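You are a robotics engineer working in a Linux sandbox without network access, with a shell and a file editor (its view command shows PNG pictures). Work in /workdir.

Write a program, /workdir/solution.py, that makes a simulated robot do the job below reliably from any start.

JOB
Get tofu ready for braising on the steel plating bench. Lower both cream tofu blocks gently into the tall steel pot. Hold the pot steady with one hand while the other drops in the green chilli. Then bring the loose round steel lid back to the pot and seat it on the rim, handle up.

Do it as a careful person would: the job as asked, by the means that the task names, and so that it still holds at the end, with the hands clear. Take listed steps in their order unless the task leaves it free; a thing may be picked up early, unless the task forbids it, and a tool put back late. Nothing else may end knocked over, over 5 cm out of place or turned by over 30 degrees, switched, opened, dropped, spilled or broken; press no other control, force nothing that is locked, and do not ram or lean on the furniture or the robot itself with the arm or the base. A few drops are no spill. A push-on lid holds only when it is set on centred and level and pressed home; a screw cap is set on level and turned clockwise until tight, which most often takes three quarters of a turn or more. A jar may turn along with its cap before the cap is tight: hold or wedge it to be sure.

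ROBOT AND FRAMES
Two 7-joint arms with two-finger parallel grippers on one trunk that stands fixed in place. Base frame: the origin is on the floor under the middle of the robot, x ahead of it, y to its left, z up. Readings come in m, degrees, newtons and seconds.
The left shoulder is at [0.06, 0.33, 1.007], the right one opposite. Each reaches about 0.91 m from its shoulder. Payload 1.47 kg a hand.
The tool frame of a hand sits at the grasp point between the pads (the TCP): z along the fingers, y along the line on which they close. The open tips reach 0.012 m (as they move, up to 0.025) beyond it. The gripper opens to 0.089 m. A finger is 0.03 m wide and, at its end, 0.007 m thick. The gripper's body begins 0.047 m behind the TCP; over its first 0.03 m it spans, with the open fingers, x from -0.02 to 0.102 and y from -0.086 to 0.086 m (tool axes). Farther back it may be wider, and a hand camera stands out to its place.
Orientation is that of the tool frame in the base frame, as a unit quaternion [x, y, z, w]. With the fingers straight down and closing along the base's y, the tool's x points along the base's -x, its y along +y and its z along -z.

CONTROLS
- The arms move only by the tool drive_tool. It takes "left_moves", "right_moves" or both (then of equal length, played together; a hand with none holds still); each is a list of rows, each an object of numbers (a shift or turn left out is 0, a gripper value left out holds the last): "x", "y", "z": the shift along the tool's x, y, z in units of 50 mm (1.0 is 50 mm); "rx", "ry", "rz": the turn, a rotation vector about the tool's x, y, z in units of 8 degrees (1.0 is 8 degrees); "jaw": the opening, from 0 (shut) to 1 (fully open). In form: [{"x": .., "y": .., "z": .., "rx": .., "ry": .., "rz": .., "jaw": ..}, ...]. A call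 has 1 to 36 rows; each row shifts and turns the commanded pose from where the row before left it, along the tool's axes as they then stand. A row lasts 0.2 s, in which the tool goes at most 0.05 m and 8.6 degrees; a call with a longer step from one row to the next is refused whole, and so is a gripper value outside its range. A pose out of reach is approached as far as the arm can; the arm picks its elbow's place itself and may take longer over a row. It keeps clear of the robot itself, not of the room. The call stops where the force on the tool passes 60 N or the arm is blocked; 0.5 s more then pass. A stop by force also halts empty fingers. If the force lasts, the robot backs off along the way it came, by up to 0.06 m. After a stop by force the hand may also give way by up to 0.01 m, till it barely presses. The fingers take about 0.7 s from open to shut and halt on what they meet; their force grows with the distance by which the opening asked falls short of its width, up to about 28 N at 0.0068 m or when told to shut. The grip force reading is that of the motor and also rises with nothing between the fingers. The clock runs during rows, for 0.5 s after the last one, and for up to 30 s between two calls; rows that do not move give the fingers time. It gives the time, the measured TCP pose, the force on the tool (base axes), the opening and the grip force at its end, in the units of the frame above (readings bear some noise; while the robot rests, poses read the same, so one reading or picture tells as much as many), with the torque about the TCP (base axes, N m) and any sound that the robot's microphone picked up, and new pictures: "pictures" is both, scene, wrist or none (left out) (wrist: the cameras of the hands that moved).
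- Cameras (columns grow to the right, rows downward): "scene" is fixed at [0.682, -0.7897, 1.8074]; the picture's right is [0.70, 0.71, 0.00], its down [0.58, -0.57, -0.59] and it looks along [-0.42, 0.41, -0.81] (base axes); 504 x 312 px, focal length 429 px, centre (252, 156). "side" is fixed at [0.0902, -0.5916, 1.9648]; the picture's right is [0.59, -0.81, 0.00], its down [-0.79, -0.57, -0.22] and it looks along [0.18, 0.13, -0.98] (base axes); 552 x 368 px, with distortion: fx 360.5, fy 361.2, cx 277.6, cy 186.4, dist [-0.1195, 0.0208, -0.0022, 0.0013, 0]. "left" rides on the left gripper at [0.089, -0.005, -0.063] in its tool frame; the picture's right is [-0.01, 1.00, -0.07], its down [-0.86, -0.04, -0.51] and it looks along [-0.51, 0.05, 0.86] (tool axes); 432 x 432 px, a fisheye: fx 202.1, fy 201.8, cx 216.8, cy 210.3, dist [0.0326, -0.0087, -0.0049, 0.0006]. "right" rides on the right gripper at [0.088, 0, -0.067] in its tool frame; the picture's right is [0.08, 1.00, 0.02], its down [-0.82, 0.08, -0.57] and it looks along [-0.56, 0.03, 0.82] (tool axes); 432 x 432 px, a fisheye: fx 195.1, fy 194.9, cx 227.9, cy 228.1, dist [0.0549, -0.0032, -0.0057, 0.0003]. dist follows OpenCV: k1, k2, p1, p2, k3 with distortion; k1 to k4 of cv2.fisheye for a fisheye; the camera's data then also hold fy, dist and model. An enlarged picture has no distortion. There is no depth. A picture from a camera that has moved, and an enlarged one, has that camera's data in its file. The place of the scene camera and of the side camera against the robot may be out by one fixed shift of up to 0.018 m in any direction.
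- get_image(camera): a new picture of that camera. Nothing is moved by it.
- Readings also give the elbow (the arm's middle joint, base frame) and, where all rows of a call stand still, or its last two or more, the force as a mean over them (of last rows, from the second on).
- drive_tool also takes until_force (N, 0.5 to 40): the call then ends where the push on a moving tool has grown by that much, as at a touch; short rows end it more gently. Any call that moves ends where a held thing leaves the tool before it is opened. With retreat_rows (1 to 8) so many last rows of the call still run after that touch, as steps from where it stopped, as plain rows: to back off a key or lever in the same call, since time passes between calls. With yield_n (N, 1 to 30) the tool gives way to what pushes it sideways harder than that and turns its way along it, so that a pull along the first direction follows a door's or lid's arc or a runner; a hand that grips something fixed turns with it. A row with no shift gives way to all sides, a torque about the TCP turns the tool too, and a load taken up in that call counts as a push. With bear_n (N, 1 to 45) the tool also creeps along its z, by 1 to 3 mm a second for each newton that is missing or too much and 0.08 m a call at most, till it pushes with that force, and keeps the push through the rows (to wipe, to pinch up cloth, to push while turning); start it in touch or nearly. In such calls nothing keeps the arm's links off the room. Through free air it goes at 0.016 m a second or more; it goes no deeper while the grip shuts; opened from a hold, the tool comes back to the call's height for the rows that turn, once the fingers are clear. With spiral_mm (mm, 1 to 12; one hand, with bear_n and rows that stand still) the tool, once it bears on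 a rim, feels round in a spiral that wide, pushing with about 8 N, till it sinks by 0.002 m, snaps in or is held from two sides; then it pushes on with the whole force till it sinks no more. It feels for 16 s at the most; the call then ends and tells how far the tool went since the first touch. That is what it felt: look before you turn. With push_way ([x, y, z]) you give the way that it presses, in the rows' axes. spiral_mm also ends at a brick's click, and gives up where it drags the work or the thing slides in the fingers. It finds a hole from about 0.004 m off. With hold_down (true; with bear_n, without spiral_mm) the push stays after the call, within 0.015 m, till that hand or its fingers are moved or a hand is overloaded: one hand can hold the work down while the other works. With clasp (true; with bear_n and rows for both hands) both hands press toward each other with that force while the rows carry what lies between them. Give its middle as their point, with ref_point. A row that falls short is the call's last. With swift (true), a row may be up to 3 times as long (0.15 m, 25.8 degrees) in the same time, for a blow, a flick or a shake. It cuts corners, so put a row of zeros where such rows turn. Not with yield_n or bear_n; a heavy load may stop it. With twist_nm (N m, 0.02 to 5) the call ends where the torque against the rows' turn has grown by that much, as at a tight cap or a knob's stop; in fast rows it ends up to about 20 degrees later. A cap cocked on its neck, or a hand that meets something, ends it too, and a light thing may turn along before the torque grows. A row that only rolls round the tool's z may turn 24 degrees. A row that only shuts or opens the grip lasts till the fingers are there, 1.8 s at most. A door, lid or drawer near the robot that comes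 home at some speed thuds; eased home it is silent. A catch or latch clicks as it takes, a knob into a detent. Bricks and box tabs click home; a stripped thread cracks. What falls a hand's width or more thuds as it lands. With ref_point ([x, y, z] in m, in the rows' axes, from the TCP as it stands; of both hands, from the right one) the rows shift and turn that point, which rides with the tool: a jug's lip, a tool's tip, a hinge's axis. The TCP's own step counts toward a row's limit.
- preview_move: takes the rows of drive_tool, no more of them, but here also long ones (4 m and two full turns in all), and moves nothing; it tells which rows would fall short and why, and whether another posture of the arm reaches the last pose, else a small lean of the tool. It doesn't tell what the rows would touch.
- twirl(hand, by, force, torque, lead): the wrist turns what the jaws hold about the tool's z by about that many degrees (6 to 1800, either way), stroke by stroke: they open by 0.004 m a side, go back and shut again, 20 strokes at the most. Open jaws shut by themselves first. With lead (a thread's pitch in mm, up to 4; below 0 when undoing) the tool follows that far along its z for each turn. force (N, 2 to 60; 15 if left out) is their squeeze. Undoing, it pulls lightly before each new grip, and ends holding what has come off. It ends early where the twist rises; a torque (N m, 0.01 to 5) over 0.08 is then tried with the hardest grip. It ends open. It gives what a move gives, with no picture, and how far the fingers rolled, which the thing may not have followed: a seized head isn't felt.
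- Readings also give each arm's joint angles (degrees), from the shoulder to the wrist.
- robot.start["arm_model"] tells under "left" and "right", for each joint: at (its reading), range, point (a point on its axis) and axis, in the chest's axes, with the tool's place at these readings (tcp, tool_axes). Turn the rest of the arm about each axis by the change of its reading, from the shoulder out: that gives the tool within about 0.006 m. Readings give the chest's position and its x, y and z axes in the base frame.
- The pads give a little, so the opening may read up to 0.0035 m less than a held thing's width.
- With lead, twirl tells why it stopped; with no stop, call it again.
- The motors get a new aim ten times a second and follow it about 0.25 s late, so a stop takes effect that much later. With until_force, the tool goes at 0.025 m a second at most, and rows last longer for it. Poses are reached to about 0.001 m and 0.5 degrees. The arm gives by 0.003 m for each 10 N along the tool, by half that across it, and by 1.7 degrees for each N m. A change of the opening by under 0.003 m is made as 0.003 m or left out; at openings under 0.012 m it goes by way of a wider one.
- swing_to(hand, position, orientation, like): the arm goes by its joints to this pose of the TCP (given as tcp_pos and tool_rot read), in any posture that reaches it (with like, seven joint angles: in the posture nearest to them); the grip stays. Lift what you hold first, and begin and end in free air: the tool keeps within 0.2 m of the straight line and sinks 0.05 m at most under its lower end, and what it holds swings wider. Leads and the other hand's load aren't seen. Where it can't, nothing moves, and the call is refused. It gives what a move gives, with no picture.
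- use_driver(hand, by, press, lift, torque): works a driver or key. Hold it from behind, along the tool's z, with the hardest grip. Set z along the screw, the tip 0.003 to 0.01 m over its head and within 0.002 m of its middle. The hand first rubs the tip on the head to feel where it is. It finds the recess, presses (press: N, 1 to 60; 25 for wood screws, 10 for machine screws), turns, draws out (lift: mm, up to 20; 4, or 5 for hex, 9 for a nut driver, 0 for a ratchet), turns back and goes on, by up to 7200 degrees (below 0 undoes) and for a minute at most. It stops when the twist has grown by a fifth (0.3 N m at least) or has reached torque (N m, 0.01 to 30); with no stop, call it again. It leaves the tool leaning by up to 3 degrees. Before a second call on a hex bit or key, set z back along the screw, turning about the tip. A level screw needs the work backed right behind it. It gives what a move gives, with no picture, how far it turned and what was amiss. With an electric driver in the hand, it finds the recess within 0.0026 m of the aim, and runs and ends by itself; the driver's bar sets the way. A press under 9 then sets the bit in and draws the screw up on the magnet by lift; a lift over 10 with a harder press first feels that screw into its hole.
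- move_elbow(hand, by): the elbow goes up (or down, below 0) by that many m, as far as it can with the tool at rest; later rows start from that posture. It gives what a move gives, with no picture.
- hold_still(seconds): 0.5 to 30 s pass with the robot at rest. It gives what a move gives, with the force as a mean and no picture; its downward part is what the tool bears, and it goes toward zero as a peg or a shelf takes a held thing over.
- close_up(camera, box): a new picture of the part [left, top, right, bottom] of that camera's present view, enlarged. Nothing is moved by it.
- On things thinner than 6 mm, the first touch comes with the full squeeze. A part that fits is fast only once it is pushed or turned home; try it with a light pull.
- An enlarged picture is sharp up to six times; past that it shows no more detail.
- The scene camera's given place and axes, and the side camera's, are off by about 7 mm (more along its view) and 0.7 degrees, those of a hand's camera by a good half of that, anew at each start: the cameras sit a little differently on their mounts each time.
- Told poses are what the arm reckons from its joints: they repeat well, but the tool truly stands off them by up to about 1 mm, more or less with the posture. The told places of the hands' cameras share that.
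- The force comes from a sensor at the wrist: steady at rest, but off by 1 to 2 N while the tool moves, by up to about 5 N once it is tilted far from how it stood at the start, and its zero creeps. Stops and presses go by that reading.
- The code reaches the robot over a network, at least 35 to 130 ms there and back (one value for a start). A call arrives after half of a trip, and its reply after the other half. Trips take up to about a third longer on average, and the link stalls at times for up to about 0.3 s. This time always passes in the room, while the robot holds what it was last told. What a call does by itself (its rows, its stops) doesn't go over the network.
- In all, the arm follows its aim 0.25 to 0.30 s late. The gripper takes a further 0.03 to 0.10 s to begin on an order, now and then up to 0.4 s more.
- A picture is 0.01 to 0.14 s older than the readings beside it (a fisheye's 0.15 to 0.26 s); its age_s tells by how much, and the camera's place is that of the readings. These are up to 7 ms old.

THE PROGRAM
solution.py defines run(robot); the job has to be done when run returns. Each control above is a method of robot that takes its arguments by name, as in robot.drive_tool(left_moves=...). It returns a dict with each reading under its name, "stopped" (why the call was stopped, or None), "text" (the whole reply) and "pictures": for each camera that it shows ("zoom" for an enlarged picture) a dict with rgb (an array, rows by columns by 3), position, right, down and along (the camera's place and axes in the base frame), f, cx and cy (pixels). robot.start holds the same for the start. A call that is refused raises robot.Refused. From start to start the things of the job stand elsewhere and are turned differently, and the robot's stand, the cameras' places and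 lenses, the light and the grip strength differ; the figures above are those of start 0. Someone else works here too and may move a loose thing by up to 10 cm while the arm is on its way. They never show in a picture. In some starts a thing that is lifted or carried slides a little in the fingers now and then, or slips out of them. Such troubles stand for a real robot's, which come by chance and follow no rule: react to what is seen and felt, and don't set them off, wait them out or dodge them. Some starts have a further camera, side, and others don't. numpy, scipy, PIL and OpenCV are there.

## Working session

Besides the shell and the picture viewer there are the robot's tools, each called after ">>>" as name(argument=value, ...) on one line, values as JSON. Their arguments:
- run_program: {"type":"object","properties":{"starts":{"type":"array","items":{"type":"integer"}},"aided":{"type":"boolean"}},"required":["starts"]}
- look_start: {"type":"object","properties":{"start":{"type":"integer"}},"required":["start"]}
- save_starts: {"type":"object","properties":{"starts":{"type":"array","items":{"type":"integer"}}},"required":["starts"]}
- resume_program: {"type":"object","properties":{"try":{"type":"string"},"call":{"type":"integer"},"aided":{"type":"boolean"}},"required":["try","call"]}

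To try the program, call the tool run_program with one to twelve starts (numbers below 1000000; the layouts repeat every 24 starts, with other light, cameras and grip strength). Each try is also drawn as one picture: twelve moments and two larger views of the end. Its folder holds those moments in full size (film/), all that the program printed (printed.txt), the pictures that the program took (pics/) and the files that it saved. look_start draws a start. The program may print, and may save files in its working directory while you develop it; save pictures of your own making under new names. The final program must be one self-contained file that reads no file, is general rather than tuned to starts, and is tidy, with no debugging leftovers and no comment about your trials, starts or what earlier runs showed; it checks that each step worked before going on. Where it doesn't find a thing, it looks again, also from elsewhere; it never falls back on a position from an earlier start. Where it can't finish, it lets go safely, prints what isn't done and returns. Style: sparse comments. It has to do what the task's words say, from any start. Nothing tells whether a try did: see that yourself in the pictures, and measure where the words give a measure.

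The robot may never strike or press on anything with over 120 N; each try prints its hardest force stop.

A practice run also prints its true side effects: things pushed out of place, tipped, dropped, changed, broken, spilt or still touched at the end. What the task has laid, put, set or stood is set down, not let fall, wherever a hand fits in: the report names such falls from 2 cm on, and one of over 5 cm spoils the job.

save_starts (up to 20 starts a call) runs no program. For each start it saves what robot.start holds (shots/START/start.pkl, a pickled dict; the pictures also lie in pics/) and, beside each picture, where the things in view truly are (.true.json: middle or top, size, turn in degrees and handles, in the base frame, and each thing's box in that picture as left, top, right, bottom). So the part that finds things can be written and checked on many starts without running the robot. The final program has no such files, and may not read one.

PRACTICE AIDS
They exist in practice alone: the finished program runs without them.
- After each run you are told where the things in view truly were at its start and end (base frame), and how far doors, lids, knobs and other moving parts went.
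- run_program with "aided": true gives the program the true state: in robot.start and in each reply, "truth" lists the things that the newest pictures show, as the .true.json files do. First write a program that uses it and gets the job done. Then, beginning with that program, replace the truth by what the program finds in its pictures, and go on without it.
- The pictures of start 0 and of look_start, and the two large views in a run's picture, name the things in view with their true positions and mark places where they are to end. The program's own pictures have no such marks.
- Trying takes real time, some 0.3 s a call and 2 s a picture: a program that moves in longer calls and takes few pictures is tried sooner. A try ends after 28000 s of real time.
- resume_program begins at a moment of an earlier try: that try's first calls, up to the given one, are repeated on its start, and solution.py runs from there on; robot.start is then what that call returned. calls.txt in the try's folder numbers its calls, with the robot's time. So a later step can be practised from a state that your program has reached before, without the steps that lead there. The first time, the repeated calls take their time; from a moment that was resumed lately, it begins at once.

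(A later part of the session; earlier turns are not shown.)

>>> run_program(starts=[265,291,137,276,288,238], aided=true)

```text
start 265: the program ran to its end; ended at 113 s after 61 calls; force stops 0; side effects: none; picture: runs/133_start265/film.png
truly, at the start (base frame, m): tofu block middle [0.534, -0.345, 0.827]; soup pot middle [0.403, -0.518, 0.902], turned 144.0 degrees; tofu block middle [0.629, -0.252, 0.827]; chilli middle [0.536, -0.165, 0.822], turned -124.0 degrees; pot lid middle [0.159, -0.637, 0.832], turned 115.0 degrees
truly, at the end (base frame, m): tofu block middle [0.415, -0.508, 0.843]; soup pot middle [0.403, -0.518, 0.902], turned 144.0 degrees; tofu block middle [0.645, -0.253, 0.814]; chilli middle [0.536, -0.165, 0.822], turned -124.0 degrees; pot lid middle [0.159, -0.637, 0.832], turned 115.0 degrees; tongs middle [0.705, -0.293, 0.828], turned -172.0 degrees; induction plate heat dial middle [0.652, -0.466, 0.849], turned to 210.0 degrees (shut 210.0, open 0.0); side plate middle [0.762, -0.002, 0.847], turned -151.0 degrees; side plate middle [0.762, -0.002, 0.836], turned -9.0 degrees; side plate middle [0.527, -0.257, 0.658], turned -160.0 degrees; side plate middle [0.763, -0.001, 0.825], turned -156.0 degrees; sizzle board middle [0.945, -0.114, 0.92], turned 155.0 degrees; sizzle board middle [0.944, -0.114, 0.896], turned 154.0 degrees; sizzle board middle [0.944, -0.115, 0.872], turned 154.0 degrees; induction plate middle [0.832, -0.536, 0.844], turned -136.0 degrees; sizzle plate middle [0.846, -0.55, 0.895], turned 134.0 degrees
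truly, parts that move: induction plate heat dial turns from 210 (shut) to 0 (open) degrees: 210 at the start, 210 to 210 on the way, 210 at the end
c4.1 n1.80 f-0.40 0.164-0.232 t17 n-0.40 | back 180,-32,12 0 14 11 | pinned 186,-30,-3 9 0 1 | up 187,-31,-6 f1.80 seen off 0.017 tongs off 0.001 landed 0.036 0.177 sides [64. 41. 46. 51.] top 0.040

start 291: the program ran to its end; ended at 108 s after 57 calls; force stops 0; side effects: none; picture: runs/133_start291/film.png
truly, at the start (base frame, m): tofu block middle [0.557, -0.275, 0.833]; soup pot middle [0.424, -0.371, 0.908], turned 125.0 degrees; tofu block middle [0.644, -0.175, 0.833]; chilli middle [0.56, -0.065, 0.828], turned 129.0 degrees; pot lid middle [0.262, -0.527, 0.838], turned 159.0 degrees
truly, at the end (base frame, m): tofu block middle [0.436, -0.357, 0.849]; soup pot middle [0.424, -0.371, 0.908], turned 125.0 degrees; tofu block middle [0.688, -0.176, 0.811]; chilli middle [0.56, -0.065, 0.828], turned 129.0 degrees; pot lid middle [0.262, -0.527, 0.838], turned 159.0 degrees; tongs middle [0.746, -0.212, 0.834], turned -167.0 degrees; induction plate heat dial middle [0.685, -0.386, 0.855], turned to 210.0 degrees (shut 210.0, open 0.0); side plate middle [0.736, 0.074, 0.853], turned 115.0 degrees; side plate middle [0.736, 0.073, 0.842], turned -103.0 degrees; side plate middle [0.738, 0.073, 0.832], turned 110.0 degrees; sizzle board middle [0.949, -0.012, 0.926], turned 159.0 degrees; sizzle board middle [0.948, -0.012, 0.902], turned 159.0 degrees; sizzle board middle [0.948, -0.013, 0.878], turned 158.0 degrees; induction plate middle [0.87, -0.441, 0.851], turned -131.0 degrees; sizzle plate middle [0.885, -0.455, 0.901], turned 139.0 degrees; sizzle board middle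 [0.947, -0.013, 0.854], turned 159.0 degrees
truly, parts that move: induction plate heat dial turns from 210 (shut) to 0 (open) degrees: 210 at the start, 210 to 210 on the way, 210 at the end
c4.0 n0.10 f-0.20 0.194-0.260 t20 n-2.10 | back 166,-31,8 1 10 10 | pinned 187,-35,-10 10 1 1 | up 193,-33,-14 f2.00 seen off 0.044 tongs off 0.001 landed 0.087 0.155 sides [54. 54. 72. 48.] top 0.040

start 137: the program ran to its end; ended at 105 s after 57 calls; force stops 0; side effects: none; picture: runs/133_start137/film.png
truly, at the start (base frame, m): tofu block middle [0.521, -0.342, 0.841]; soup pot middle [0.424, -0.532, 0.916], turned 113.0 degrees; tofu block middle [0.615, -0.251, 0.841]; chilli middle [0.301, -0.364, 0.836], turned 3.0 degrees; pot lid middle [0.115, -0.644, 0.846], turned 74.0 degrees
truly, at the end (base frame, m): tofu block middle [0.399, -0.519, 0.847]; soup pot middle [0.424, -0.532, 0.916], turned 113.0 degrees; tofu block middle [0.635, -0.244, 0.85]; chilli middle [0.301, -0.364, 0.836], turned 3.0 degrees; pot lid middle [0.115, -0.644, 0.846], turned 74.0 degrees; tongs middle [0.712, -0.269, 0.842], turned -148.0 degrees; induction plate heat dial middle [0.638, -0.464, 0.862], turned to 210.0 degrees (shut 210.0, open 0.0); side plate middle [0.749, 0.008, 0.861], turned 120.0 degrees; side plate middle [0.749, 0.007, 0.85], turned -98.0 degrees; side plate middle [0.75, 0.007, 0.839], turned 115.0 degrees; sizzle board middle [0.936, -0.117, 0.934], turned 154.0 degrees; sizzle board middle [0.935, -0.116, 0.91], turned 153.0 degrees; sizzle board middle [0.935, -0.117, 0.886], turned 153.0 degrees; induction plate middle [0.817, -0.537, 0.858], turned -136.0 degrees; sizzle plate middle [0.831, -0.551, 0.909], turned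 134.0 degrees; sizzle board middle [0.935, -0.117, 0.862], turned 154.0 degrees
truly, parts that move: induction plate heat dial turns from 210 (shut) to 0 (open) degrees: 210 at the start, 210 to 210 on the way, 210 at the end
c2.7 n2.20 f0.90 0.178-0.232 t17 n-0.20 | back 181,-42,3 0 16 12 | pinned 191,-44,-4 5 0 1 | up 193,-38,-17 f3.20 seen off 0.024 tongs off 0.002 landed -0.006 0.155 sides [54. 65. 53. 79.] top 0.053

start 276: the program ran to its end; ended at 107 s after 56 calls; force stops 0; side effects: none; picture: runs/133_start276/film.png
truly, at the start (base frame, m): tofu block middle [0.508, -0.411, 0.844]; soup pot middle [0.401, -0.507, 0.919], turned -47.0 degrees; tofu block middle [0.612, -0.323, 0.845]; chilli middle [0.673, -0.225, 0.839], turned -160.0 degrees; pot lid middle [0.1, -0.675, 0.849], turned -179.0 degrees
truly, at the end (base frame, m): tofu block middle [0.432, -0.485, 0.86]; soup pot middle [0.401, -0.507, 0.919], turned -47.0 degrees; tofu block middle [0.613, -0.327, 0.857]; chilli middle [0.673, -0.225, 0.839], turned -160.0 degrees; pot lid middle [0.1, -0.675, 0.849], turned -179.0 degrees; tongs middle [0.684, -0.379, 0.846], turned -169.0 degrees; induction plate heat dial middle [0.618, -0.539, 0.866], turned to 210.0 degrees (shut 210.0, open 0.0); side plate middle [0.751, -0.065, 0.864], turned 169.0 degrees; side plate middle [0.751, -0.065, 0.853], turned -50.0 degrees; side plate middle [0.752, -0.065, 0.842], turned 164.0 degrees; induction plate middle [0.794, -0.62, 0.862], turned -139.0 degrees; sizzle plate middle [0.807, -0.636, 0.912], turned 131.0 degrees; sizzle board middle [0.939, -0.177, 0.937], turned 169.0 degrees; side plate middle [0.567, -0.345, 0.609], turned 80.0 degrees; rice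 bowl middle [0.404, -0.427, 0.641], turned -9.0 degrees; sizzle board middle [0.938, -0.177, 0.913], turned 169.0 degrees
truly, parts that move: induction plate heat dial turns from 210 (shut) to 0 (open) degrees: 210 at the start, 210 to 210 on the way, 210 at the end
c4.7 n2.60 f3.70 0.166-0.212 t17 n0.50 | back 186,-44,9 1 8 | pinned 196,-45,1 6 0 1 | up 196,-44,-5 f6.50 seen off 0.002 tongs off 0.001 landed 0.053 0.117 sides [47. 72. 49. 72.] top 0.061

start 288: the program ran to its end; ended at 112 s after 60 calls; force stops 0; side effects: tongs tipped; tongs was pushed out of place; picture: runs/133_start288/film.png
truly, at the start (base frame, m): tofu block middle [0.524, -0.366, 0.834]; soup pot middle [0.385, -0.459, 0.909], turned 83.0 degrees; tofu block middle [0.623, -0.277, 0.834]; chilli middle [0.562, -0.183, 0.829], turned -128.0 degrees; pot lid middle [0.065, -0.669, 0.839], turned -112.0 degrees
truly, at the end (base frame, m): tofu block middle [0.395, -0.449, 0.849]; soup pot middle [0.385, -0.459, 0.909], turned 83.0 degrees; tofu block middle [0.637, -0.279, 0.843]; chilli middle [0.562, -0.183, 0.829], turned -128.0 degrees; pot lid middle [0.065, -0.669, 0.839], turned -112.0 degrees; tongs middle [0.709, -0.325, 0.835], turned -170.0 degrees; induction plate heat dial middle [0.636, -0.492, 0.855], turned to 210.0 degrees (shut 210.0, open 0.0); sizzle board middle [0.927, -0.18, 0.927], turned 152.0 degrees; side plate middle [0.772, 0.0, 0.854], turned 111.0 degrees; side plate middle [0.772, 0.0, 0.843], turned -107.0 degrees; sizzle board middle [0.926, -0.179, 0.903], turned 151.0 degrees; side plate middle [0.773, -0.001, 0.832], turned 106.0 degrees; sizzle board middle [0.926, -0.18, 0.879], turned 151.0 degrees; sizzle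 board middle [0.925, -0.18, 0.855], turned 151.0 degrees; induction plate middle [0.812, -0.572, 0.851], turned -139.0 degrees; sizzle plate middle [0.825, -0.587, 0.902], turned 131.0 degrees
truly, parts that move: induction plate heat dial turns from 210 (shut) to 0 (open) degrees: 210 at the start, 210 to 210 on the way, 210 at the end
c4.0 n2.90 f-0.00 0.194-0.230 t17 n0.60 | back 183,-49,5 1 3 | pinned 199,-54,-2 3 0 1 | up 202,-42,-22 f2.50 seen off 0.015 tongs off 0.000 landed 0.026 0.118 sides [55. 65. 55. 67.] top 0.055

start 238: the program ran to its end; ended at 130 s after 65 calls; force stops 0; side effects: none; picture: runs/133_start238/film.png
truly, at the start (base frame, m): tofu block middle [0.57, -0.284, 0.839]; soup pot middle [0.43, -0.391, 0.915], turned 58.0 degrees; tofu block middle [0.656, -0.186, 0.84]; chilli middle [0.694, -0.07, 0.835], turned 177.0 degrees; pot lid middle [0.234, -0.567, 0.845], turned 61.0 degrees
truly, at the end (base frame, m): tofu block middle [0.428, -0.383, 0.845]; soup pot middle [0.43, -0.391, 0.915], turned 58.0 degrees; tofu block middle [0.676, -0.191, 0.842]; chilli middle [0.694, -0.07, 0.835], turned 177.0 degrees; pot lid middle [0.234, -0.567, 0.845], turned 61.0 degrees; tongs middle [0.744, -0.214, 0.841], turned -155.0 degrees; side plate middle [0.751, 0.086, 0.86], turned 114.0 degrees; side plate middle [0.751, 0.085, 0.849], turned -104.0 degrees; induction plate heat dial middle [0.697, -0.395, 0.861], turned to 210.0 degrees (shut 210.0, open 0.0); side plate middle [0.752, 0.085, 0.838], turned 109.0 degrees
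truly, parts that move: induction plate heat dial turns from 210 (shut) to 0 (open) degrees: 210 at the start, 210 to 210 on the way, 210 at the end
c5.6 n2.40 f0.10 0.168-0.226 t17 n-0.50 | back 175,-41,8 1 5 | pinned 195,-44,2 2 1 0 | up 191,-36,-5 f2.20 seen off 0.101 tongs off 0.000 landed 0.099 -0.006 sides [66. 53. 66. 54.] top 0.045
```

```bash
cd /workdir; cat src/72_tongs.py; diff src/72_tongs.py bak/src128/72_tongs.py | head -150
```

```text
# ---------------------------------------------------------------- a block that is caught on the tongs

def skewer(tongs, block):
    """Of the arm that lies deepest in the block: how deep, its side, and where along it the block begins and ends."""
    x = np.arange(0.05, Tongs.LENGTH + 0.001, 0.002)
    depths = {side: -block.distance(tongs.place(Tongs.arm(x, side))) for side in (1, -1)}
    side = max(depths, key=lambda s: depths[s].max())
    deepest = depths[side].max()
    return deepest, side, *x[depths[side] > min(deepest, 0) - 0.002][[0, -1]]


def tongs_grips(room, side, entry):
    x, tilt = choices(np.arange(0.095, min(entry - 0.02, 0.2), 0.006), [0, 10, 20, 30, 40])
    R = pointing_down(azimuth(Tongs.arm(0, side) - Tongs.arm(1, side)), tilt)
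    poses = fingertips(Tongs.arm(x, side) * [1, 1, 0] + np.outer(low_tips(tilt), UP), R, 0.004)
    return grips(room.near, room.tongs, poses, 10 * np.abs(x - 0.155) + np.abs(tilt - 10) / 40, 0.004, (0.018, 0.010))


def nudge_tongs(room, block):
    """Swings the tongs' tips a little away from a block that only touches them."""
    tongs, arm = room.tongs, room.near
    _, side, entry, _ = skewer(tongs, block)
    away = np.sign(Tongs.arm(entry, side)[1] - tongs.local(block.foot)[1])
    grip, = few(tongs_grips(room, side, entry), 1, "take the tongs")
    swung = tongs.pose @ frame(R=turn(away * 0.12 * UP)) @ inv(tongs.pose) @ grip.pose
    pick(room, tongs, grip)
    arm.move(raised(swung, 0.002), 0.004)
    let_go(arm, grip.opening)


def hinge_grips():
    """Poses in the tongs' frame that clamp both arms from the side, just ahead of the hinge."""
    way, up = choices([-90, -75, -60, -45, 45, 60, 75, 90], [1, -1])
    z, y = heading(way), np.outer(up, UP)
    return fingertips([0.05, 0, Tongs.MIDDLE] + 0.02 * z, np.stack([np.cross(y, z), y, z], -1), 0.018)


def astride(side, x, z, tilt=0):
    """Poses in the tongs' frame with the fingers on both sides of an arm, their tips at these lengths and heights."""
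    R = pointing_down(azimuth(Tongs.arm(0, side) - Tongs.arm(1, side)), tilt)
    return fingertips(xyz(x, Tongs.arm(x, side)[..., 1], z), R, 0.01)


def stroke(side, start, middle):
    """Stations of the fingers: two to get ready, five of the push and two beyond.

    A block on the paddle is pushed off the tip. One farther up would catch on the paddle, and is pushed down instead.
    """
    if middle:
        return astride(side, np.array([start, middle - 0.018, middle, middle]), [0.045, 0.045, -0.008, -0.033], [8, 4, 0, 9])
    return astride(side, np.r_[start, np.linspace(start, 0.29, 6), 0.311, 0.331], -0.01, 10)


def backstop(side):
    """Poses of the fingers above and astride the paddle."""
    return astride(side, Tongs.SHAFT + 0.015, np.array([0.05, -0.003]))


def above_bench(room, poses, on_shaft):
    lowest = carried(poses, hand_points(0.01)[:60])[..., 2].min(-1)
    return raised(poses, np.maximum(room.height + (0.026 if on_shaft else 0.004) - lowest, 0)[:, None])


def work_poses(room, block, side, middle):
    """Poses of the tongs, tips down over the bench with room for the block to land, and what each costs."""
    tongs, on_shaft = room.tongs, middle is not None
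    pitches = np.radians([17, 20, 23] if on_shaft else [22, 16])
    pitched = frame(R=turn(np.outer(pitches, [0, 1, 0])))
    pitched = pitched @ frame(-Tongs.arm(Tongs.LENGTH, side) * [1, 1, 0])
    lowest = carried(pitched, tongs.local(block.body()))[..., 2].min(1)
    pitched[:, 2, 3] += 0.002 if on_shaft else np.maximum(0.010, 0.003 - lowest)
    spots = room.spots(block.foot, 0.35, 0.03, [block, tongs])
    k, yaw, pitch = choices(np.arange(len(spots)), tongs.yaw + np.arange(-120, 121, 15), np.arange(len(pitches)))
    stands = frame(spots[k], turn(np.outer(np.radians(yaw), UP)))
    poses = stands @ pitched[pitch]
    below = carried(pitched[0], tongs.local(block.foot)[None]) * [1, 1, 0]
    places = below - xyz([0, 0.06, 0.08, 0.08], [0, 0, 0.03, -0.03], 0) if on_shaft else xyz([0.07, 0.10, 0.15], 0, 0)
    places = carried(stands, places)
    landing = room.free(places[:, :2], [block]).min(1)
    passing = room.chilli.distance(carried(stands, xyz([0, -0.04, -0.08], 0, 0))).min(1)
    inside = [(points @ room.bench.inward).min(1) - room.bench.edge for points in (places, carried(poses, xyz([0.12], 0, 0)))]
    stretch = norm(poses[:, :3, 3] - room.far.chain.shoulder)
    risk = tight(landing, 0.04, 0.09) + tight(passing, 0.04, 0.075) + 80 * np.maximum(np.subtract(0.05, inside), 0).sum(0)
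    effort = tight(0.9 - stretch, 0, 0.25) + norm(spots[k] - block.foot) + ((yaw - tongs.yaw) / 120)**2
    return poses, risk + effort + pitch / 2


def plan_strip(room, block, grip):
    """Where both hands can work on the tongs: the cost, the near hand's pose there and its stroke, and the far hand's pose."""
    near, far, tongs = room.near, room.far, room.tongs
    _, side, entry, end = skewer(tongs, block)
    hold = inv(tongs.pose) @ grip.pose
    middle = min(end, Tongs.SHAFT) - (end - entry) / 2 - 0.006 if entry < Tongs.SHAFT else None
    way = stroke(side, carried(hold, tip_reach(0.004) * UP[None])[0, 0] - 0.002, middle)
    ready = backstop(side)[1] if middle else way[1]
    load = tongs.local(np.vstack([tongs.body(), block.body()]))
    clamps = hinge_grips()
    apart = np.min([ArmShape(pose, 0.02, []).distance(carried(clamps, hand_points(gap))).min(1)
                    for pose, gap in [(hold, 0.04), (way[0], 0.02), (way[-1], 0.02)]], axis=0)
    clamps, crowding = clamps[apart > 0.002], tight(apart[apart > 0.002], 0.002, 0.02)
    poses, cost = work_poses(room, block, side, middle)
    fixed = [thing for thing in room.things() if thing not in (block, tongs)]
    drawn = frame(Tongs.arm(0, side) - Tongs.arm(0.07 if middle else 0, side))

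    def clamp_costs(stands, obstacles):
        options = (stands[:, None] @ clamps).reshape(-1, 4, 4)
        reach = norm(options[:, :3, 3] - Chain.WRIST * options[:, :3, 2] - far.chain.shoulder)
        costs = in_turn(lambda i: np.where(reach[i] < 0.7, 0, np.inf),
                        lambda i: far.penalty(options[i], 0.04, obstacles, 0.02))(np.arange(len(options)))
        return costs.reshape(len(stands), -1) + crowding

    found = ranked(cost, in_turn(lambda some: near.penalty(above_bench(room, poses[some] @ way[-1], middle), 0.03, fixed) / 2,
                                 lambda some: near.penalty(poses[some] @ ready, 0.03, fixed, 0) / 2,
                                 lambda some: near.penalty(poses[some] @ hold, 0.03, fixed, load=carried(inv(hold), load)),
                                 lambda some: clamp_costs(poses[some], fixed).min(1, initial=np.inf)), 60)
    plan = (np.inf,)
    for total, best in itertools.islice(found, 50):
        if total + 1 > plan[0]:
            break
        start, path = poses[best] @ hold, above_bench(room, poses[best] @ way, middle)
        shapes = [near.shape(pose, 0.02) for pose in (start, path[0], path[-1])]
        costs = clamp_costs(poses[best] @ np.stack([np.eye(4), drawn]), fixed + shapes).max(0)
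        total, clamp = total + costs.min(), poses[best] @ clamps[costs.argmin()]
        if total < plan[0] and far.route(far.pose, far.joints, clamp @ frame(-0.06 * UP), 0.055, obstacles=fixed + shapes[:1]) is None:
            total += 1.5
        if total < plan[0]:
            plan = total, start, path, clamp
    return plan if np.isfinite(plan[0]) else None


def push_off(arm, path):
    """Pushes the block off the arm; False if it holds fast.

    The stroke is brisk, since tofu stretches under a slow push. Short jerks follow if a corner still clings.
    """
    def push():
        return (rest - arm.read("ft_force")) @ along

    along = unit((path[-1] - path[1])[:3, 3])
    rest = arm.read("ft_force")
    with contextlib.suppress(Trouble):
        arm.move(path[0], 0.015)
        arm.move(path[1], 0.015)
        rest = arm.read("ft_force")
        for stations in [2, 3, 4, 5, 6], [6], [5, 7], [7], [6, 8], [8], [6, 8], [8]:
            with contextlib.suppress(Dropped):
                arm.follow(path[stations])
            if push() < 2:
                return True
            if push() > 42:
                break
    for pose in straight(arm.pose, path[1], 0.008):
        if push() > 1:
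            with contextlib.suppress(Trouble):
                arm.move(pose)
    return False


def pin_down(room, pose, way):
    """Pushes a block down from the shaft and holds it on the bench, while the other hand lifts the tongs out of it."""
    near, far = room.near, room.far
    path = above_bench(room, pose @ way, True)
    rise = path[2] @ inv(pose @ way[3])
    near.move(path[1], 0.015)
    rest = near.read("ft_force")
    for _ in range(6):
        wiggle = near.pose @ frame(xyz(0, [0.003, -0.003, 0], [0.002, 0.004, 0.005]))
        with contextlib.suppress(Trouble):
            near.follow(wiggle if norm(near.read("ft_force") - rest) > 10 else straight(near.pose, path[2], 0.013))
        if near.pose[2, 3] < path[2, 2, 3] + 0.005:
            break
    else:
        rise = np.eye(4)
    probe(room, 'pinned')
    for arm, goal in (far, far.pose), (near, path[1]), (near, path[1]):
        with contextlib.suppress(Dropped):
            arm.move(rise @ goal, 0.015)


def push_back(room, pose, side, start):
    """Slides a block from the paddle up onto the shaft, by feeding the tongs' arm between the fingers."""
    near, far, clamp = room.near, room.far, room.far.pose
    over, stop = pose @ backstop(side)
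    back = pose[:3, :3] @ (Tongs.arm(0, side) - Tongs.arm(1, side))
    near.move(start, 0.015, gap=0.016)
    far.move(frame(0.07 * back) @ clamp, 0.015)
    near.follow([over, stop])
    far.move(clamp, 0.02)
    far.move(frame(0.008 * back) @ far.pose)
    with contextlib.suppress(Dropped):
        near.move(over, 0.015)
    near.move(start, 0.015, gap=0.010)
    far.move(clamp, 0.015)


def regrip(arm, hold):
    """Takes the tongs' arm again at hold, coming along it or else from above."""
    for attempt in range(3):
        with contextlib.suppress(Trouble):
            arm.jaw(0.05 if attempt else 0.036)
            if attempt:
                arm.follow([arm.pose @ frame(-0.06 * UP), hold @ frame(-0.05 * UP)])
                arm.jaw(0.036)
            if not arm.feel(hold @ frame(0.008 * attempt * UP), 4) or arm.miss(hold) < 0.01:
                arm.jaw(0.0)
                if arm.grips_something():
                    return True
    return False


def best_strip(room, block):
    _, side, entry, _ = skewer(room.tongs, block)
    plans = [(grip, plan_strip(room, block, grip)) for grip in itertools.islice(tongs_grips(room, side, entry), 3)]
    return min(((grip.cost + plan[0], grip, *plan[1:]) for grip, plan in plans if plan), key=lambda plan: plan[0], default=None)


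def resting_poses(room, block, hold):
    """Poses of the hand that lay the tongs down as near their own place as the block allows, the best first."""
    tongs, arm = room.tongs, room.near
    x, y, yaw = choices(*[np.arange(-0.12, 0.121, 0.015)] * 2, np.arange(-40, 41, 8))
    poses = room.homes[tongs] @ frame(xyz(x, y, 0), turn(np.outer(np.radians(yaw), UP)))
    body = tongs.local(tongs.body())
    points = carried(poses, body)
    away, free = norm(points - carried(room.homes[tongs], body)).mean(1), room.free(points, [block]).min(1)
    cost = 60 * away + tight(block.distance(points).min(1), 0.012, 0.035)
    cost[free < min(0.004, free[away.argmin()])] = np.inf
    found = ranked(cost, lambda some: arm.penalty(poses[some] @ hold, 0.014, arm.obstacles()) / 4)
    return [poses[k] @ hold for _, k in itertools.islice(found, 4)]


def shed(room, block, pose, path, burden):
    """Works a block off the clamped tongs; False if it stays on. burden is what both hands bear with it."""
    near, far = room.near, room.far
    _, side, entry, end = skewer(room.tongs, block)
    clamped, slide = inv(far.pose) @ pose, end - Tongs.SHAFT
    near.leave()
    block.foot = at_height(path[-1, :3, 3] + 0.02 * unit((path[-1] - path[1])[:3, 3]), room.height)
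    near.jaw(0.010)
    if entry >= Tongs.SHAFT:
        return push_off(near, path)
    burden -= near.weight()
    if slide > 0:
        push_back(room, pose, side, path[0])
        entry -= slide
    pin_down(room, pose, stroke(side, 0, carried(inv(pose) @ path[2], UP[None] * 0)[0, 0]))
    return far.weight() < burden - Block.WEIGHT / 2


def strip(room, block, grip, hold, path, clamp):
    """Frees a block from the tongs' arm while the other hand holds the hinge, and puts the tongs back."""
    near, far, tongs = room.near, room.far, room.tongs
    in_tongs = inv(tongs.pose) @ grip.pose
    back = replace(grip, pose=room.homes[tongs] @ in_tongs)

    pick(room, tongs, grip)
    alone = near.held, near.load
    near.take(tongs, block)
    laden = near.held, near.load
    lift(near)
    near.travel(raised(hold, 0.035), step=0.015)
    burden = near.weight()
    near.move(hold, 0.006)
    near.check_grip()
    far.travel(clamp @ frame(-0.06 * UP), gap=0.055)
    burden += far.weight()
    far.feel(clamp, 5)
    far.jaw(0.0)
    if not far.grips_something():
        raise Trouble("the fingers missed the tongs' hinge")
    between = inv(far.pose) @ hold
    freed = False
    with contextlib.suppress(Trouble):
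        freed = shed(room, block, hold @ inv(in_tongs), path, burden)
    if not regrip(near, far.pose @ between):
        far.feel(raised(clamp, -0.05), 6)
        raise Trouble("the fingers missed the tongs")
    (near.held, near.load), near.origin = alone if freed else laden, back
    far.withdraw(0.055)
    lift(near)
    places = []
    if freed:
        near.travel(raised(back.pose, 0.075))
        with contextlib.suppress(Blocked):
            room.spot(block, room.look(block.foot, 0.36, 0.2, arm=far)[1:], 0.16)
        far.park()
        places = resting_poses(room, block, in_tongs)
    set_down(near, places + [back.pose], back.opening, 3)


def carry_tongs(room, target):
    options = heapq.merge(*[tongs_grips(room, side, Tongs.LENGTH) for side in (1, -1)], key=lambda grip: grip.cost)
    grip, = few(options, 1, "take the tongs")
    there = target @ inv(room.tongs.pose) @ grip.pose
    pick(room, room.tongs, grip)
    lift(room.near)
    set_down(room.near, [there], grip.opening, 3)

3a4,6
> OVERHANG = 0.012
> 
> 
51c54,55
<         return astride(side, np.array([start, middle - 0.018, middle, middle]), [0.045, 0.045, -0.008, -0.033], [8, 4, 0, 9])
---
>         depths = np.r_[0.045, np.linspace(0.045, -0.018, 6), -0.025, -0.032]
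>         return astride(side, np.r_[start, [middle] * 8], depths, np.r_[[0] * 7, 4, 8])
57c61
<     return astride(side, Tongs.SHAFT + 0.015, np.array([0.05, -0.003]))
---
>     return astride(side, Tongs.PADDLE + 0.013, np.array([0.05, -0.003]))
60c64
< def above_bench(room, poses, on_shaft):
---
> def above_bench(room, poses):
62c66
<     return raised(poses, np.maximum(room.height + (0.026 if on_shaft else 0.004) - lowest, 0)[:, None])
---
>     return raised(poses, np.maximum(room.height + 0.004 - lowest, 0)[:, None])
68c72,74
<     pitches = np.radians([17, 20, 23] if on_shaft else [22, 16])
---
>     pitches = np.radians([36, 42, 48, 54, 60] if on_shaft else [22, 16])
>     room_below = (Tongs.LENGTH - (middle or 0) - 0.016) * np.sin(pitches) - 0.018 * np.cos(pitches)
>     pitch_costs = pitches + 400 * np.clip(0.032 - room_below, 0, None) if on_shaft else np.array([0, 0.5])
78c84
<     places = below - xyz([0, 0.06, 0.08, 0.08], [0, 0, 0.03, -0.03], 0) if on_shaft else xyz([0.07, 0.10, 0.15], 0, 0)
---
>     places = below - xyz([0.01, 0.05, 0.12, 0.12], [0, 0, 0.06, -0.06], 0) if on_shaft else xyz([0.07, 0.10, 0.15], 0, 0)
86c92
<     return poses, risk + effort + pitch / 2
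---
>     return poses, risk + effort + pitch_costs[pitch]
94c100
<     middle = min(end, Tongs.SHAFT) - (end - entry) / 2 - 0.006 if entry < Tongs.SHAFT else None
---
>     middle = np.clip(min(end, Tongs.PADDLE) - (end - entry) / 2, 0.185, 0.21) if entry < Tongs.SHAFT else None
96c102
<     ready = backstop(side)[1] if middle else way[1]
---
>     ready = backstop(side)[1] if middle and end > Tongs.PADDLE + OVERHANG else way[1]
104c110
<     drawn = frame(Tongs.arm(0, side) - Tongs.arm(0.07 if middle else 0, side))
---
>     drawn = frame(Tongs.arm(middle or Tongs.LENGTH, side) - Tongs.arm(Tongs.LENGTH, side))
113c119
<     found = ranked(cost, in_turn(lambda some: near.penalty(above_bench(room, poses[some] @ way[-1], middle), 0.03, fixed) / 2,
---
>     found = ranked(cost, in_turn(lambda some: near.penalty(above_bench(room, poses[some] @ way[-1]), 0.03, fixed) / 2,
121c127
<         start, path = poses[best] @ hold, above_bench(room, poses[best] @ way, middle)
---
>         start, path = poses[best] @ hold, above_bench(room, poses[best] @ way)
160,178c166,171
< def pin_down(room, pose, way):
<     """Pushes a block down from the shaft and holds it on the bench, while the other hand lifts the tongs out of it."""
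<     near, far = room.near, room.far
<     path = above_bench(room, pose @ way, True)
<     rise = path[2] @ inv(pose @ way[3])
<     near.move(path[1], 0.015)
<     rest = near.read("ft_force")
<     for _ in range(6):
<         wiggle = near.pose @ frame(xyz(0, [0.003, -0.003, 0], [0.002, 0.004, 0.005]))
<         with contextlib.suppress(Trouble):
<             near.follow(wiggle if norm(near.read("ft_force") - rest) > 10 else straight(near.pose, path[2], 0.013))
<         if near.pose[2, 3] < path[2, 2, 3] + 0.005:
<             break
<     else:
<         rise = np.eye(4)
<     probe(room, 'pinned')
<     for arm, goal in (far, far.pose), (near, path[1]), (near, path[1]):
<         with contextlib.suppress(Dropped):
<             arm.move(rise @ goal, 0.015)
---
> def wipe(room, pose, side):
>     """Draws what is left of the tongs' arm through the fingers, which sheds a block that has only slid down."""
>     x = carried(inv(pose) @ room.near.pose, tip_reach(0.01) * UP[None])[0, 0]
>     ends = carried(pose, Tongs.arm(np.array([x, max(x, Tongs.LENGTH - 0.01)]), side))
>     with contextlib.suppress(Trouble):
>         room.far.move(frame(ends[0] - ends[1]) @ room.far.pose, 0.015)
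187c180
<     far.move(frame(0.07 * back) @ clamp, 0.015)
---
>     far.move(frame(0.075 * back) @ clamp, 0.015)
189c182
<     far.move(clamp, 0.02)
---
>     far.feel(clamp, 5)
236c229
<     clamped, slide = inv(far.pose) @ pose, end - Tongs.SHAFT
---
>     clamped, slide = inv(far.pose) @ pose, max(end - Tongs.PADDLE, 0)
238c231
<     block.foot = at_height(path[-1, :3, 3] + 0.02 * unit((path[-1] - path[1])[:3, 3]), room.height)
---
>     block.foot = at_height(path[6, :3, 3] + 0.06 * unit((path[-1] - path[1])[:3, 3]), room.height)
243c236
<     if slide > 0:
---
>     if slide > OVERHANG:
246c239,243
<     pin_down(room, pose, stroke(side, 0, carried(inv(pose) @ path[2], UP[None] * 0)[0, 0]))
---
>     push_off(near, path)
>     wipe(room, pose, side)
>     for corner in entry + 0.005, entry - 0.02:
>         if abs(far.weight() - burden) < Block.WEIGHT / 2:
>             push_off(near, far.pose @ clamped @ stroke(side, 0.26, corner))
```

```bash
cd /workdir; cat src/74_tofu.py; ls dev bak | head -120
```

```text
# ---------------------------------------------------------------- the tofu

SQUEEZES = np.arange(0.0035, 0.013, 0.001)
POT_TILT, POT_OFFSET = 10, 0.022
CRAMPED = 6.5


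def tipping_grips(block):
    """Slanted grips on a flat block's width, from which it can be turned onto its end."""
    yaw, tilt, ahead = choices([0, 180], [50, 45, 55, 40, -30, -22], [0.002, -0.007, 0.011])
    tips = (np.sign(tilt) * ahead)[:, None] * heading(yaw) + np.outer(low_tips(tilt), UP)
    width = block.size[1] * block.scale
    return fingertips(tips, pointing_down(yaw, tilt), width), 30 * np.abs(ahead - 0.002) + 0.4 * (tilt < 0), width


def plain_grips(block, lengthwise):
    yaw, tilt, roll, ahead = choices([90 * lengthwise, 180 + 90 * lengthwise], [0, 15, 30, -15], [0, 10, -10],
                                     [0, 0.01, -0.01, 0.02, -0.02])
    width = block.size[0 if lengthwise else 1] * block.scale
    tips = ahead[:, None] * heading(yaw) + np.outer(low_tips(tilt, roll, width + 0.014), UP)
    cost = 40 * np.abs(ahead) + np.abs(tilt) / 100 + np.abs(roll) / 15 + 0.2 * lengthwise
    return fingertips(tips, pointing_down(yaw, tilt, roll), width), cost, width


def top_grips(block):
    """Grips on the top of an upright block's thin sides."""
    yaw = np.array([0, 180])
    width = block.size[1] * block.scale
    tips = -0.006 * (block.size == Block.ON_END) * heading(yaw) + (block.size[2] * block.scale - 0.019) * UP
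    return fingertips(tips, pointing_down(yaw, POT_TILT), width), np.zeros(2), width


def plan_place(room, block, grip, size):
    """The best places to put the block down in that attitude, such that its next grip fits there."""
    arm, obstacles = room.near, room.near.obstacles(block)
    hold = inv(block.pose) @ grip.pose
    if size != block.size:
        upright = turn(np.pi / 2 * UP) @ turn([0, np.copysign(np.pi / 2, hold[0, 2]), 0])
        hold = frame(size[2] * block.scale / 2 * UP, upright) @ frame(-block.size[2] * block.scale / 2 * UP) @ hold
    after = replace(block, size=size)
    nexts, next_costs, width = tipping_grips(after) if size == Block.FLAT else top_grips(after)
    nexts = nexts[next_costs == 0][::2] if size == Block.FLAT else nexts
    spots = room.spots(block.foot, 0.35, 0.05, [block])
    k, yaw = choices(np.arange(len(spots)), np.arange(0, 360, 15))
    stands = frame(spots[k], turn(np.outer(np.radians(yaw), UP)))
    poses = stands @ hold
    cost = (2 * norm(spots[k] - block.foot) + tight(room.free(spots[k], [block]), 0.05, 0.08)
            + np.abs(wrap(azimuth(poses[:, :3, 1]) - azimuth(grip.pose[:3, 1]))) / 300)
    found = ranked(cost, in_turn(
        lambda some: arm.penalty(poses[some], grip.opening, obstacles),
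        lambda some: np.min([arm.penalty(stands[some] @ pose, width + 0.014, obstacles) for pose in nexts], axis=0)))
    found = list(itertools.islice(found, 30))[::5]
    afters = [replace(after, foot=spots[k[best]], yaw=yaw[best]) for _, best in found]
    return found and (grip.cost + found[0][0], grip, [after.pose @ hold for after in afters], afters)


def best_move(room, block, reluctance):
    """A plan to stand a flat block on its end or, where the hand has no room for its next grip, to move a block."""
    arm, plans = room.near, []
    flat = block.size == Block.FLAT
    if flat:
        for grip in itertools.islice(grips(arm, block, *tipping_grips(block)), 4):
            plans += filter(None, [plan_place(room, block, grip, Block.ON_END)])
            if plans and plans[-1][0] < grip.cost + 1:
                break
    if not plans or min(plan[0] for plan in plans) > reluctance:
        families = [plain_grips(block, False), plain_grips(block, True)]
        options = heapq.merge(*[grips(arm, block, *family) for family in families], key=lambda grip: grip.cost)
        moves = filter(None, (plan_place(room, block, grip, block.size) for grip in itertools.islice(options, 3)))
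        plans += [(cost + reluctance - 1, *rest) for cost, *rest in itertools.islice(moves, 1)]
    return min(plans, key=lambda plan: plan[0], default=None)


def rearrange(room, block, grip, poses, afters):
    pick(room, block, grip, grip.width - SQUEEZES)
    lift(room.near)
    block.become(afters[set_down(room.near, poses, grip.opening)])


def lower(room, block, grip, taken):
    """Lowers an upright block onto the pot's floor, away from the places already taken."""
    arm, pot = room.near, room.pot
    pick(room, block, grip, grip.width - SQUEEZES)
    lift(arm)
    blocked = []

    def plan():
        yaw = np.arange(0, 360, 10)
        poses = frame(pot.rim + POT_OFFSET * heading(yaw), pointing_down(yaw, POT_TILT))
        poses[:, 2, 3] += pot.foot[2] + Pot.FLOOR - carried(poses[0], arm.load)[:, 2].min()
        cost = arm.penalty(poses, arm.gap, arm.obstacles(pot), 0.2)
        for place in taken:
            cost = cost + tight(np.abs(wrap(yaw - azimuth(place) - pot.yaw)), 110, 200)
        for way in blocked:
            cost = cost + (np.abs(wrap(yaw - way)) < 15)
        order = np.argsort(cost if taken else cost + np.minimum(np.roll(cost, 18), 2))
        return few(poses[order[np.isfinite(cost[order])]], 6, "reach into the pot")

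    for attempt in range(3):
        pose = hover_over_pot(room, plan)
        hover = arm.pose
        arm.feel(raised(pose, -0.008), 1.5)
        arm.check_grip()
        if arm.pose[2, 3] < pose[2, 3] + 0.018 or attempt == 2:
            break
        blocked.append(azimuth(pose[:3, 0]))
        arm.move(hover, 0.02)
    if arm.pose[2, 3] > pot.rim[2] - 0.02:
        raise Trouble("the tofu doesn't go into the pot")
    let_go(arm, grip.width + 0.004, pot.rim[2] + 0.06 - arm.pose[2, 3])


def advance(room, block, taken, tries):
    """Takes a block one step on: off the tongs, onto its end, or into the pot."""
    tongs, views = room.tongs, room.locate(block)
    if tongs and tongs.distance(block.middle) < 0.1 and not room.spot(tongs, views, 0.06):
        room.locate(tongs)
    depth, _, entry, _ = skewer(tongs, block) if tongs else (-1, 0, 0, 0)
    at_tip = entry > Tongs.TIP
    caught = depth > 0 and not tries[strip] if at_tip else depth > -0.005
    if caught:
        room.homes.setdefault(tongs, tongs.pose)
        if depth < 0.006 and not at_tip and tries[nudge_tongs] <= tries[strip]:
            nudge_tongs(room, block)
            tries[nudge_tongs] += 1
            return
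        if tries[strip] == 3:
            raise Hopeless("a tofu block is stuck fast on the tongs")
        step, plan = strip, functools.partial(best_strip, room, block)
    else:
        grip = block.size != Block.FLAT and next(grips(room.near, block, *top_grips(block)), None)
        if grip:
            return lower(room, block, grip, taken)
        step, plan = rearrange, functools.partial(best_move, room, block, 2 + tries[rearrange])
    cost, *how = plan() or [np.inf]
    if cost > CRAMPED * (1 + tries[make_way]) and make_way(room, block, plan, cost - 1.5):
        tries[make_way] += 1
    elif how:
        step(room, block, *how)
        tries[step] += 1
    else:
        raise Blocked("there is no room to work on the tofu")


def tofu_into_pot(room):
    pot, tongs = room.pot, room.tongs
    taken, tries = [], collections.defaultdict(collections.Counter)

    def one_more(view):
        inside = [block for block, score in find(Block(), [view], pot.place(Pot.FLOOR * UP), 0.06) if score > 0.55]
        taken[:] = [pot.local(block.foot) for block in inside] or [pot.local(room.blocks[0].foot)]
        return len(inside) + len(room.blocks) > 2

    room.blocks.sort(key=lambda block: -tongs.distance(block.middle) if tongs else 0)
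    for _ in range(24):
        block = room.blocks[0]
        with recovering(room):
            if landed_in_pot(room, block, one_more):
                room.blocks.remove(block)
                if room.blocks:
                    continue
                restore(room, tongs, carry_tongs, 0.03)
                return restore(room, pot, slide_pot, 0.018)
            advance(room, block, taken, tries[block])
    raise Trouble("every try went wrong")

bak:
72_v096.py
src128
v090.py
v102.py
v104.py
v115.py
v116.py
v118.py
v120.py
v128.py

dev:
bmap.py
build.sh
common.py
e1.py
e10.py
e11.py
e12.py
e2.py
e3.py
e4.py
e5.py
e6.py
e7.py
e8.py
e9.py
e_.py
ed.py
f.sh
hooks.py
kin0.py
lg.sh
lib0.py
m.sh
mock.py
mont.py
moved.py
outline.py
row.py
rows.py
rr.py
show.py
showd.py
sn.py
strip.sh
strips.py
summ.py
t_.py
t_21.py
t_226.py
t_247.py
t_251.py
t_b.py
t_b2.py
t_cal.py
t_close.py
t_col.py
t_find.py
t_free.py
t_g.py
t_guess.py
t_h.py
t_h2.py
t_in.py
t_kin.py
t_ortho.py
t_pl.py
t_prof.py
t_s.py
t_sizes.py
t_tongs.py
t_tongs2.py
t_tongs3.py
t_track.py
t_v.py
t_x.py
tmp_a.py
world.py
x_a.py
x_all.py
x_b.py
x_el.py
x_p.py
x_pull.py
x_rec.py
x_res.py
x_strip.py
x_t.py
x_u.py
x_v.py
x_v68.py
x_var.py
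xa.py
xb.py
xc.py
xlib.py
```

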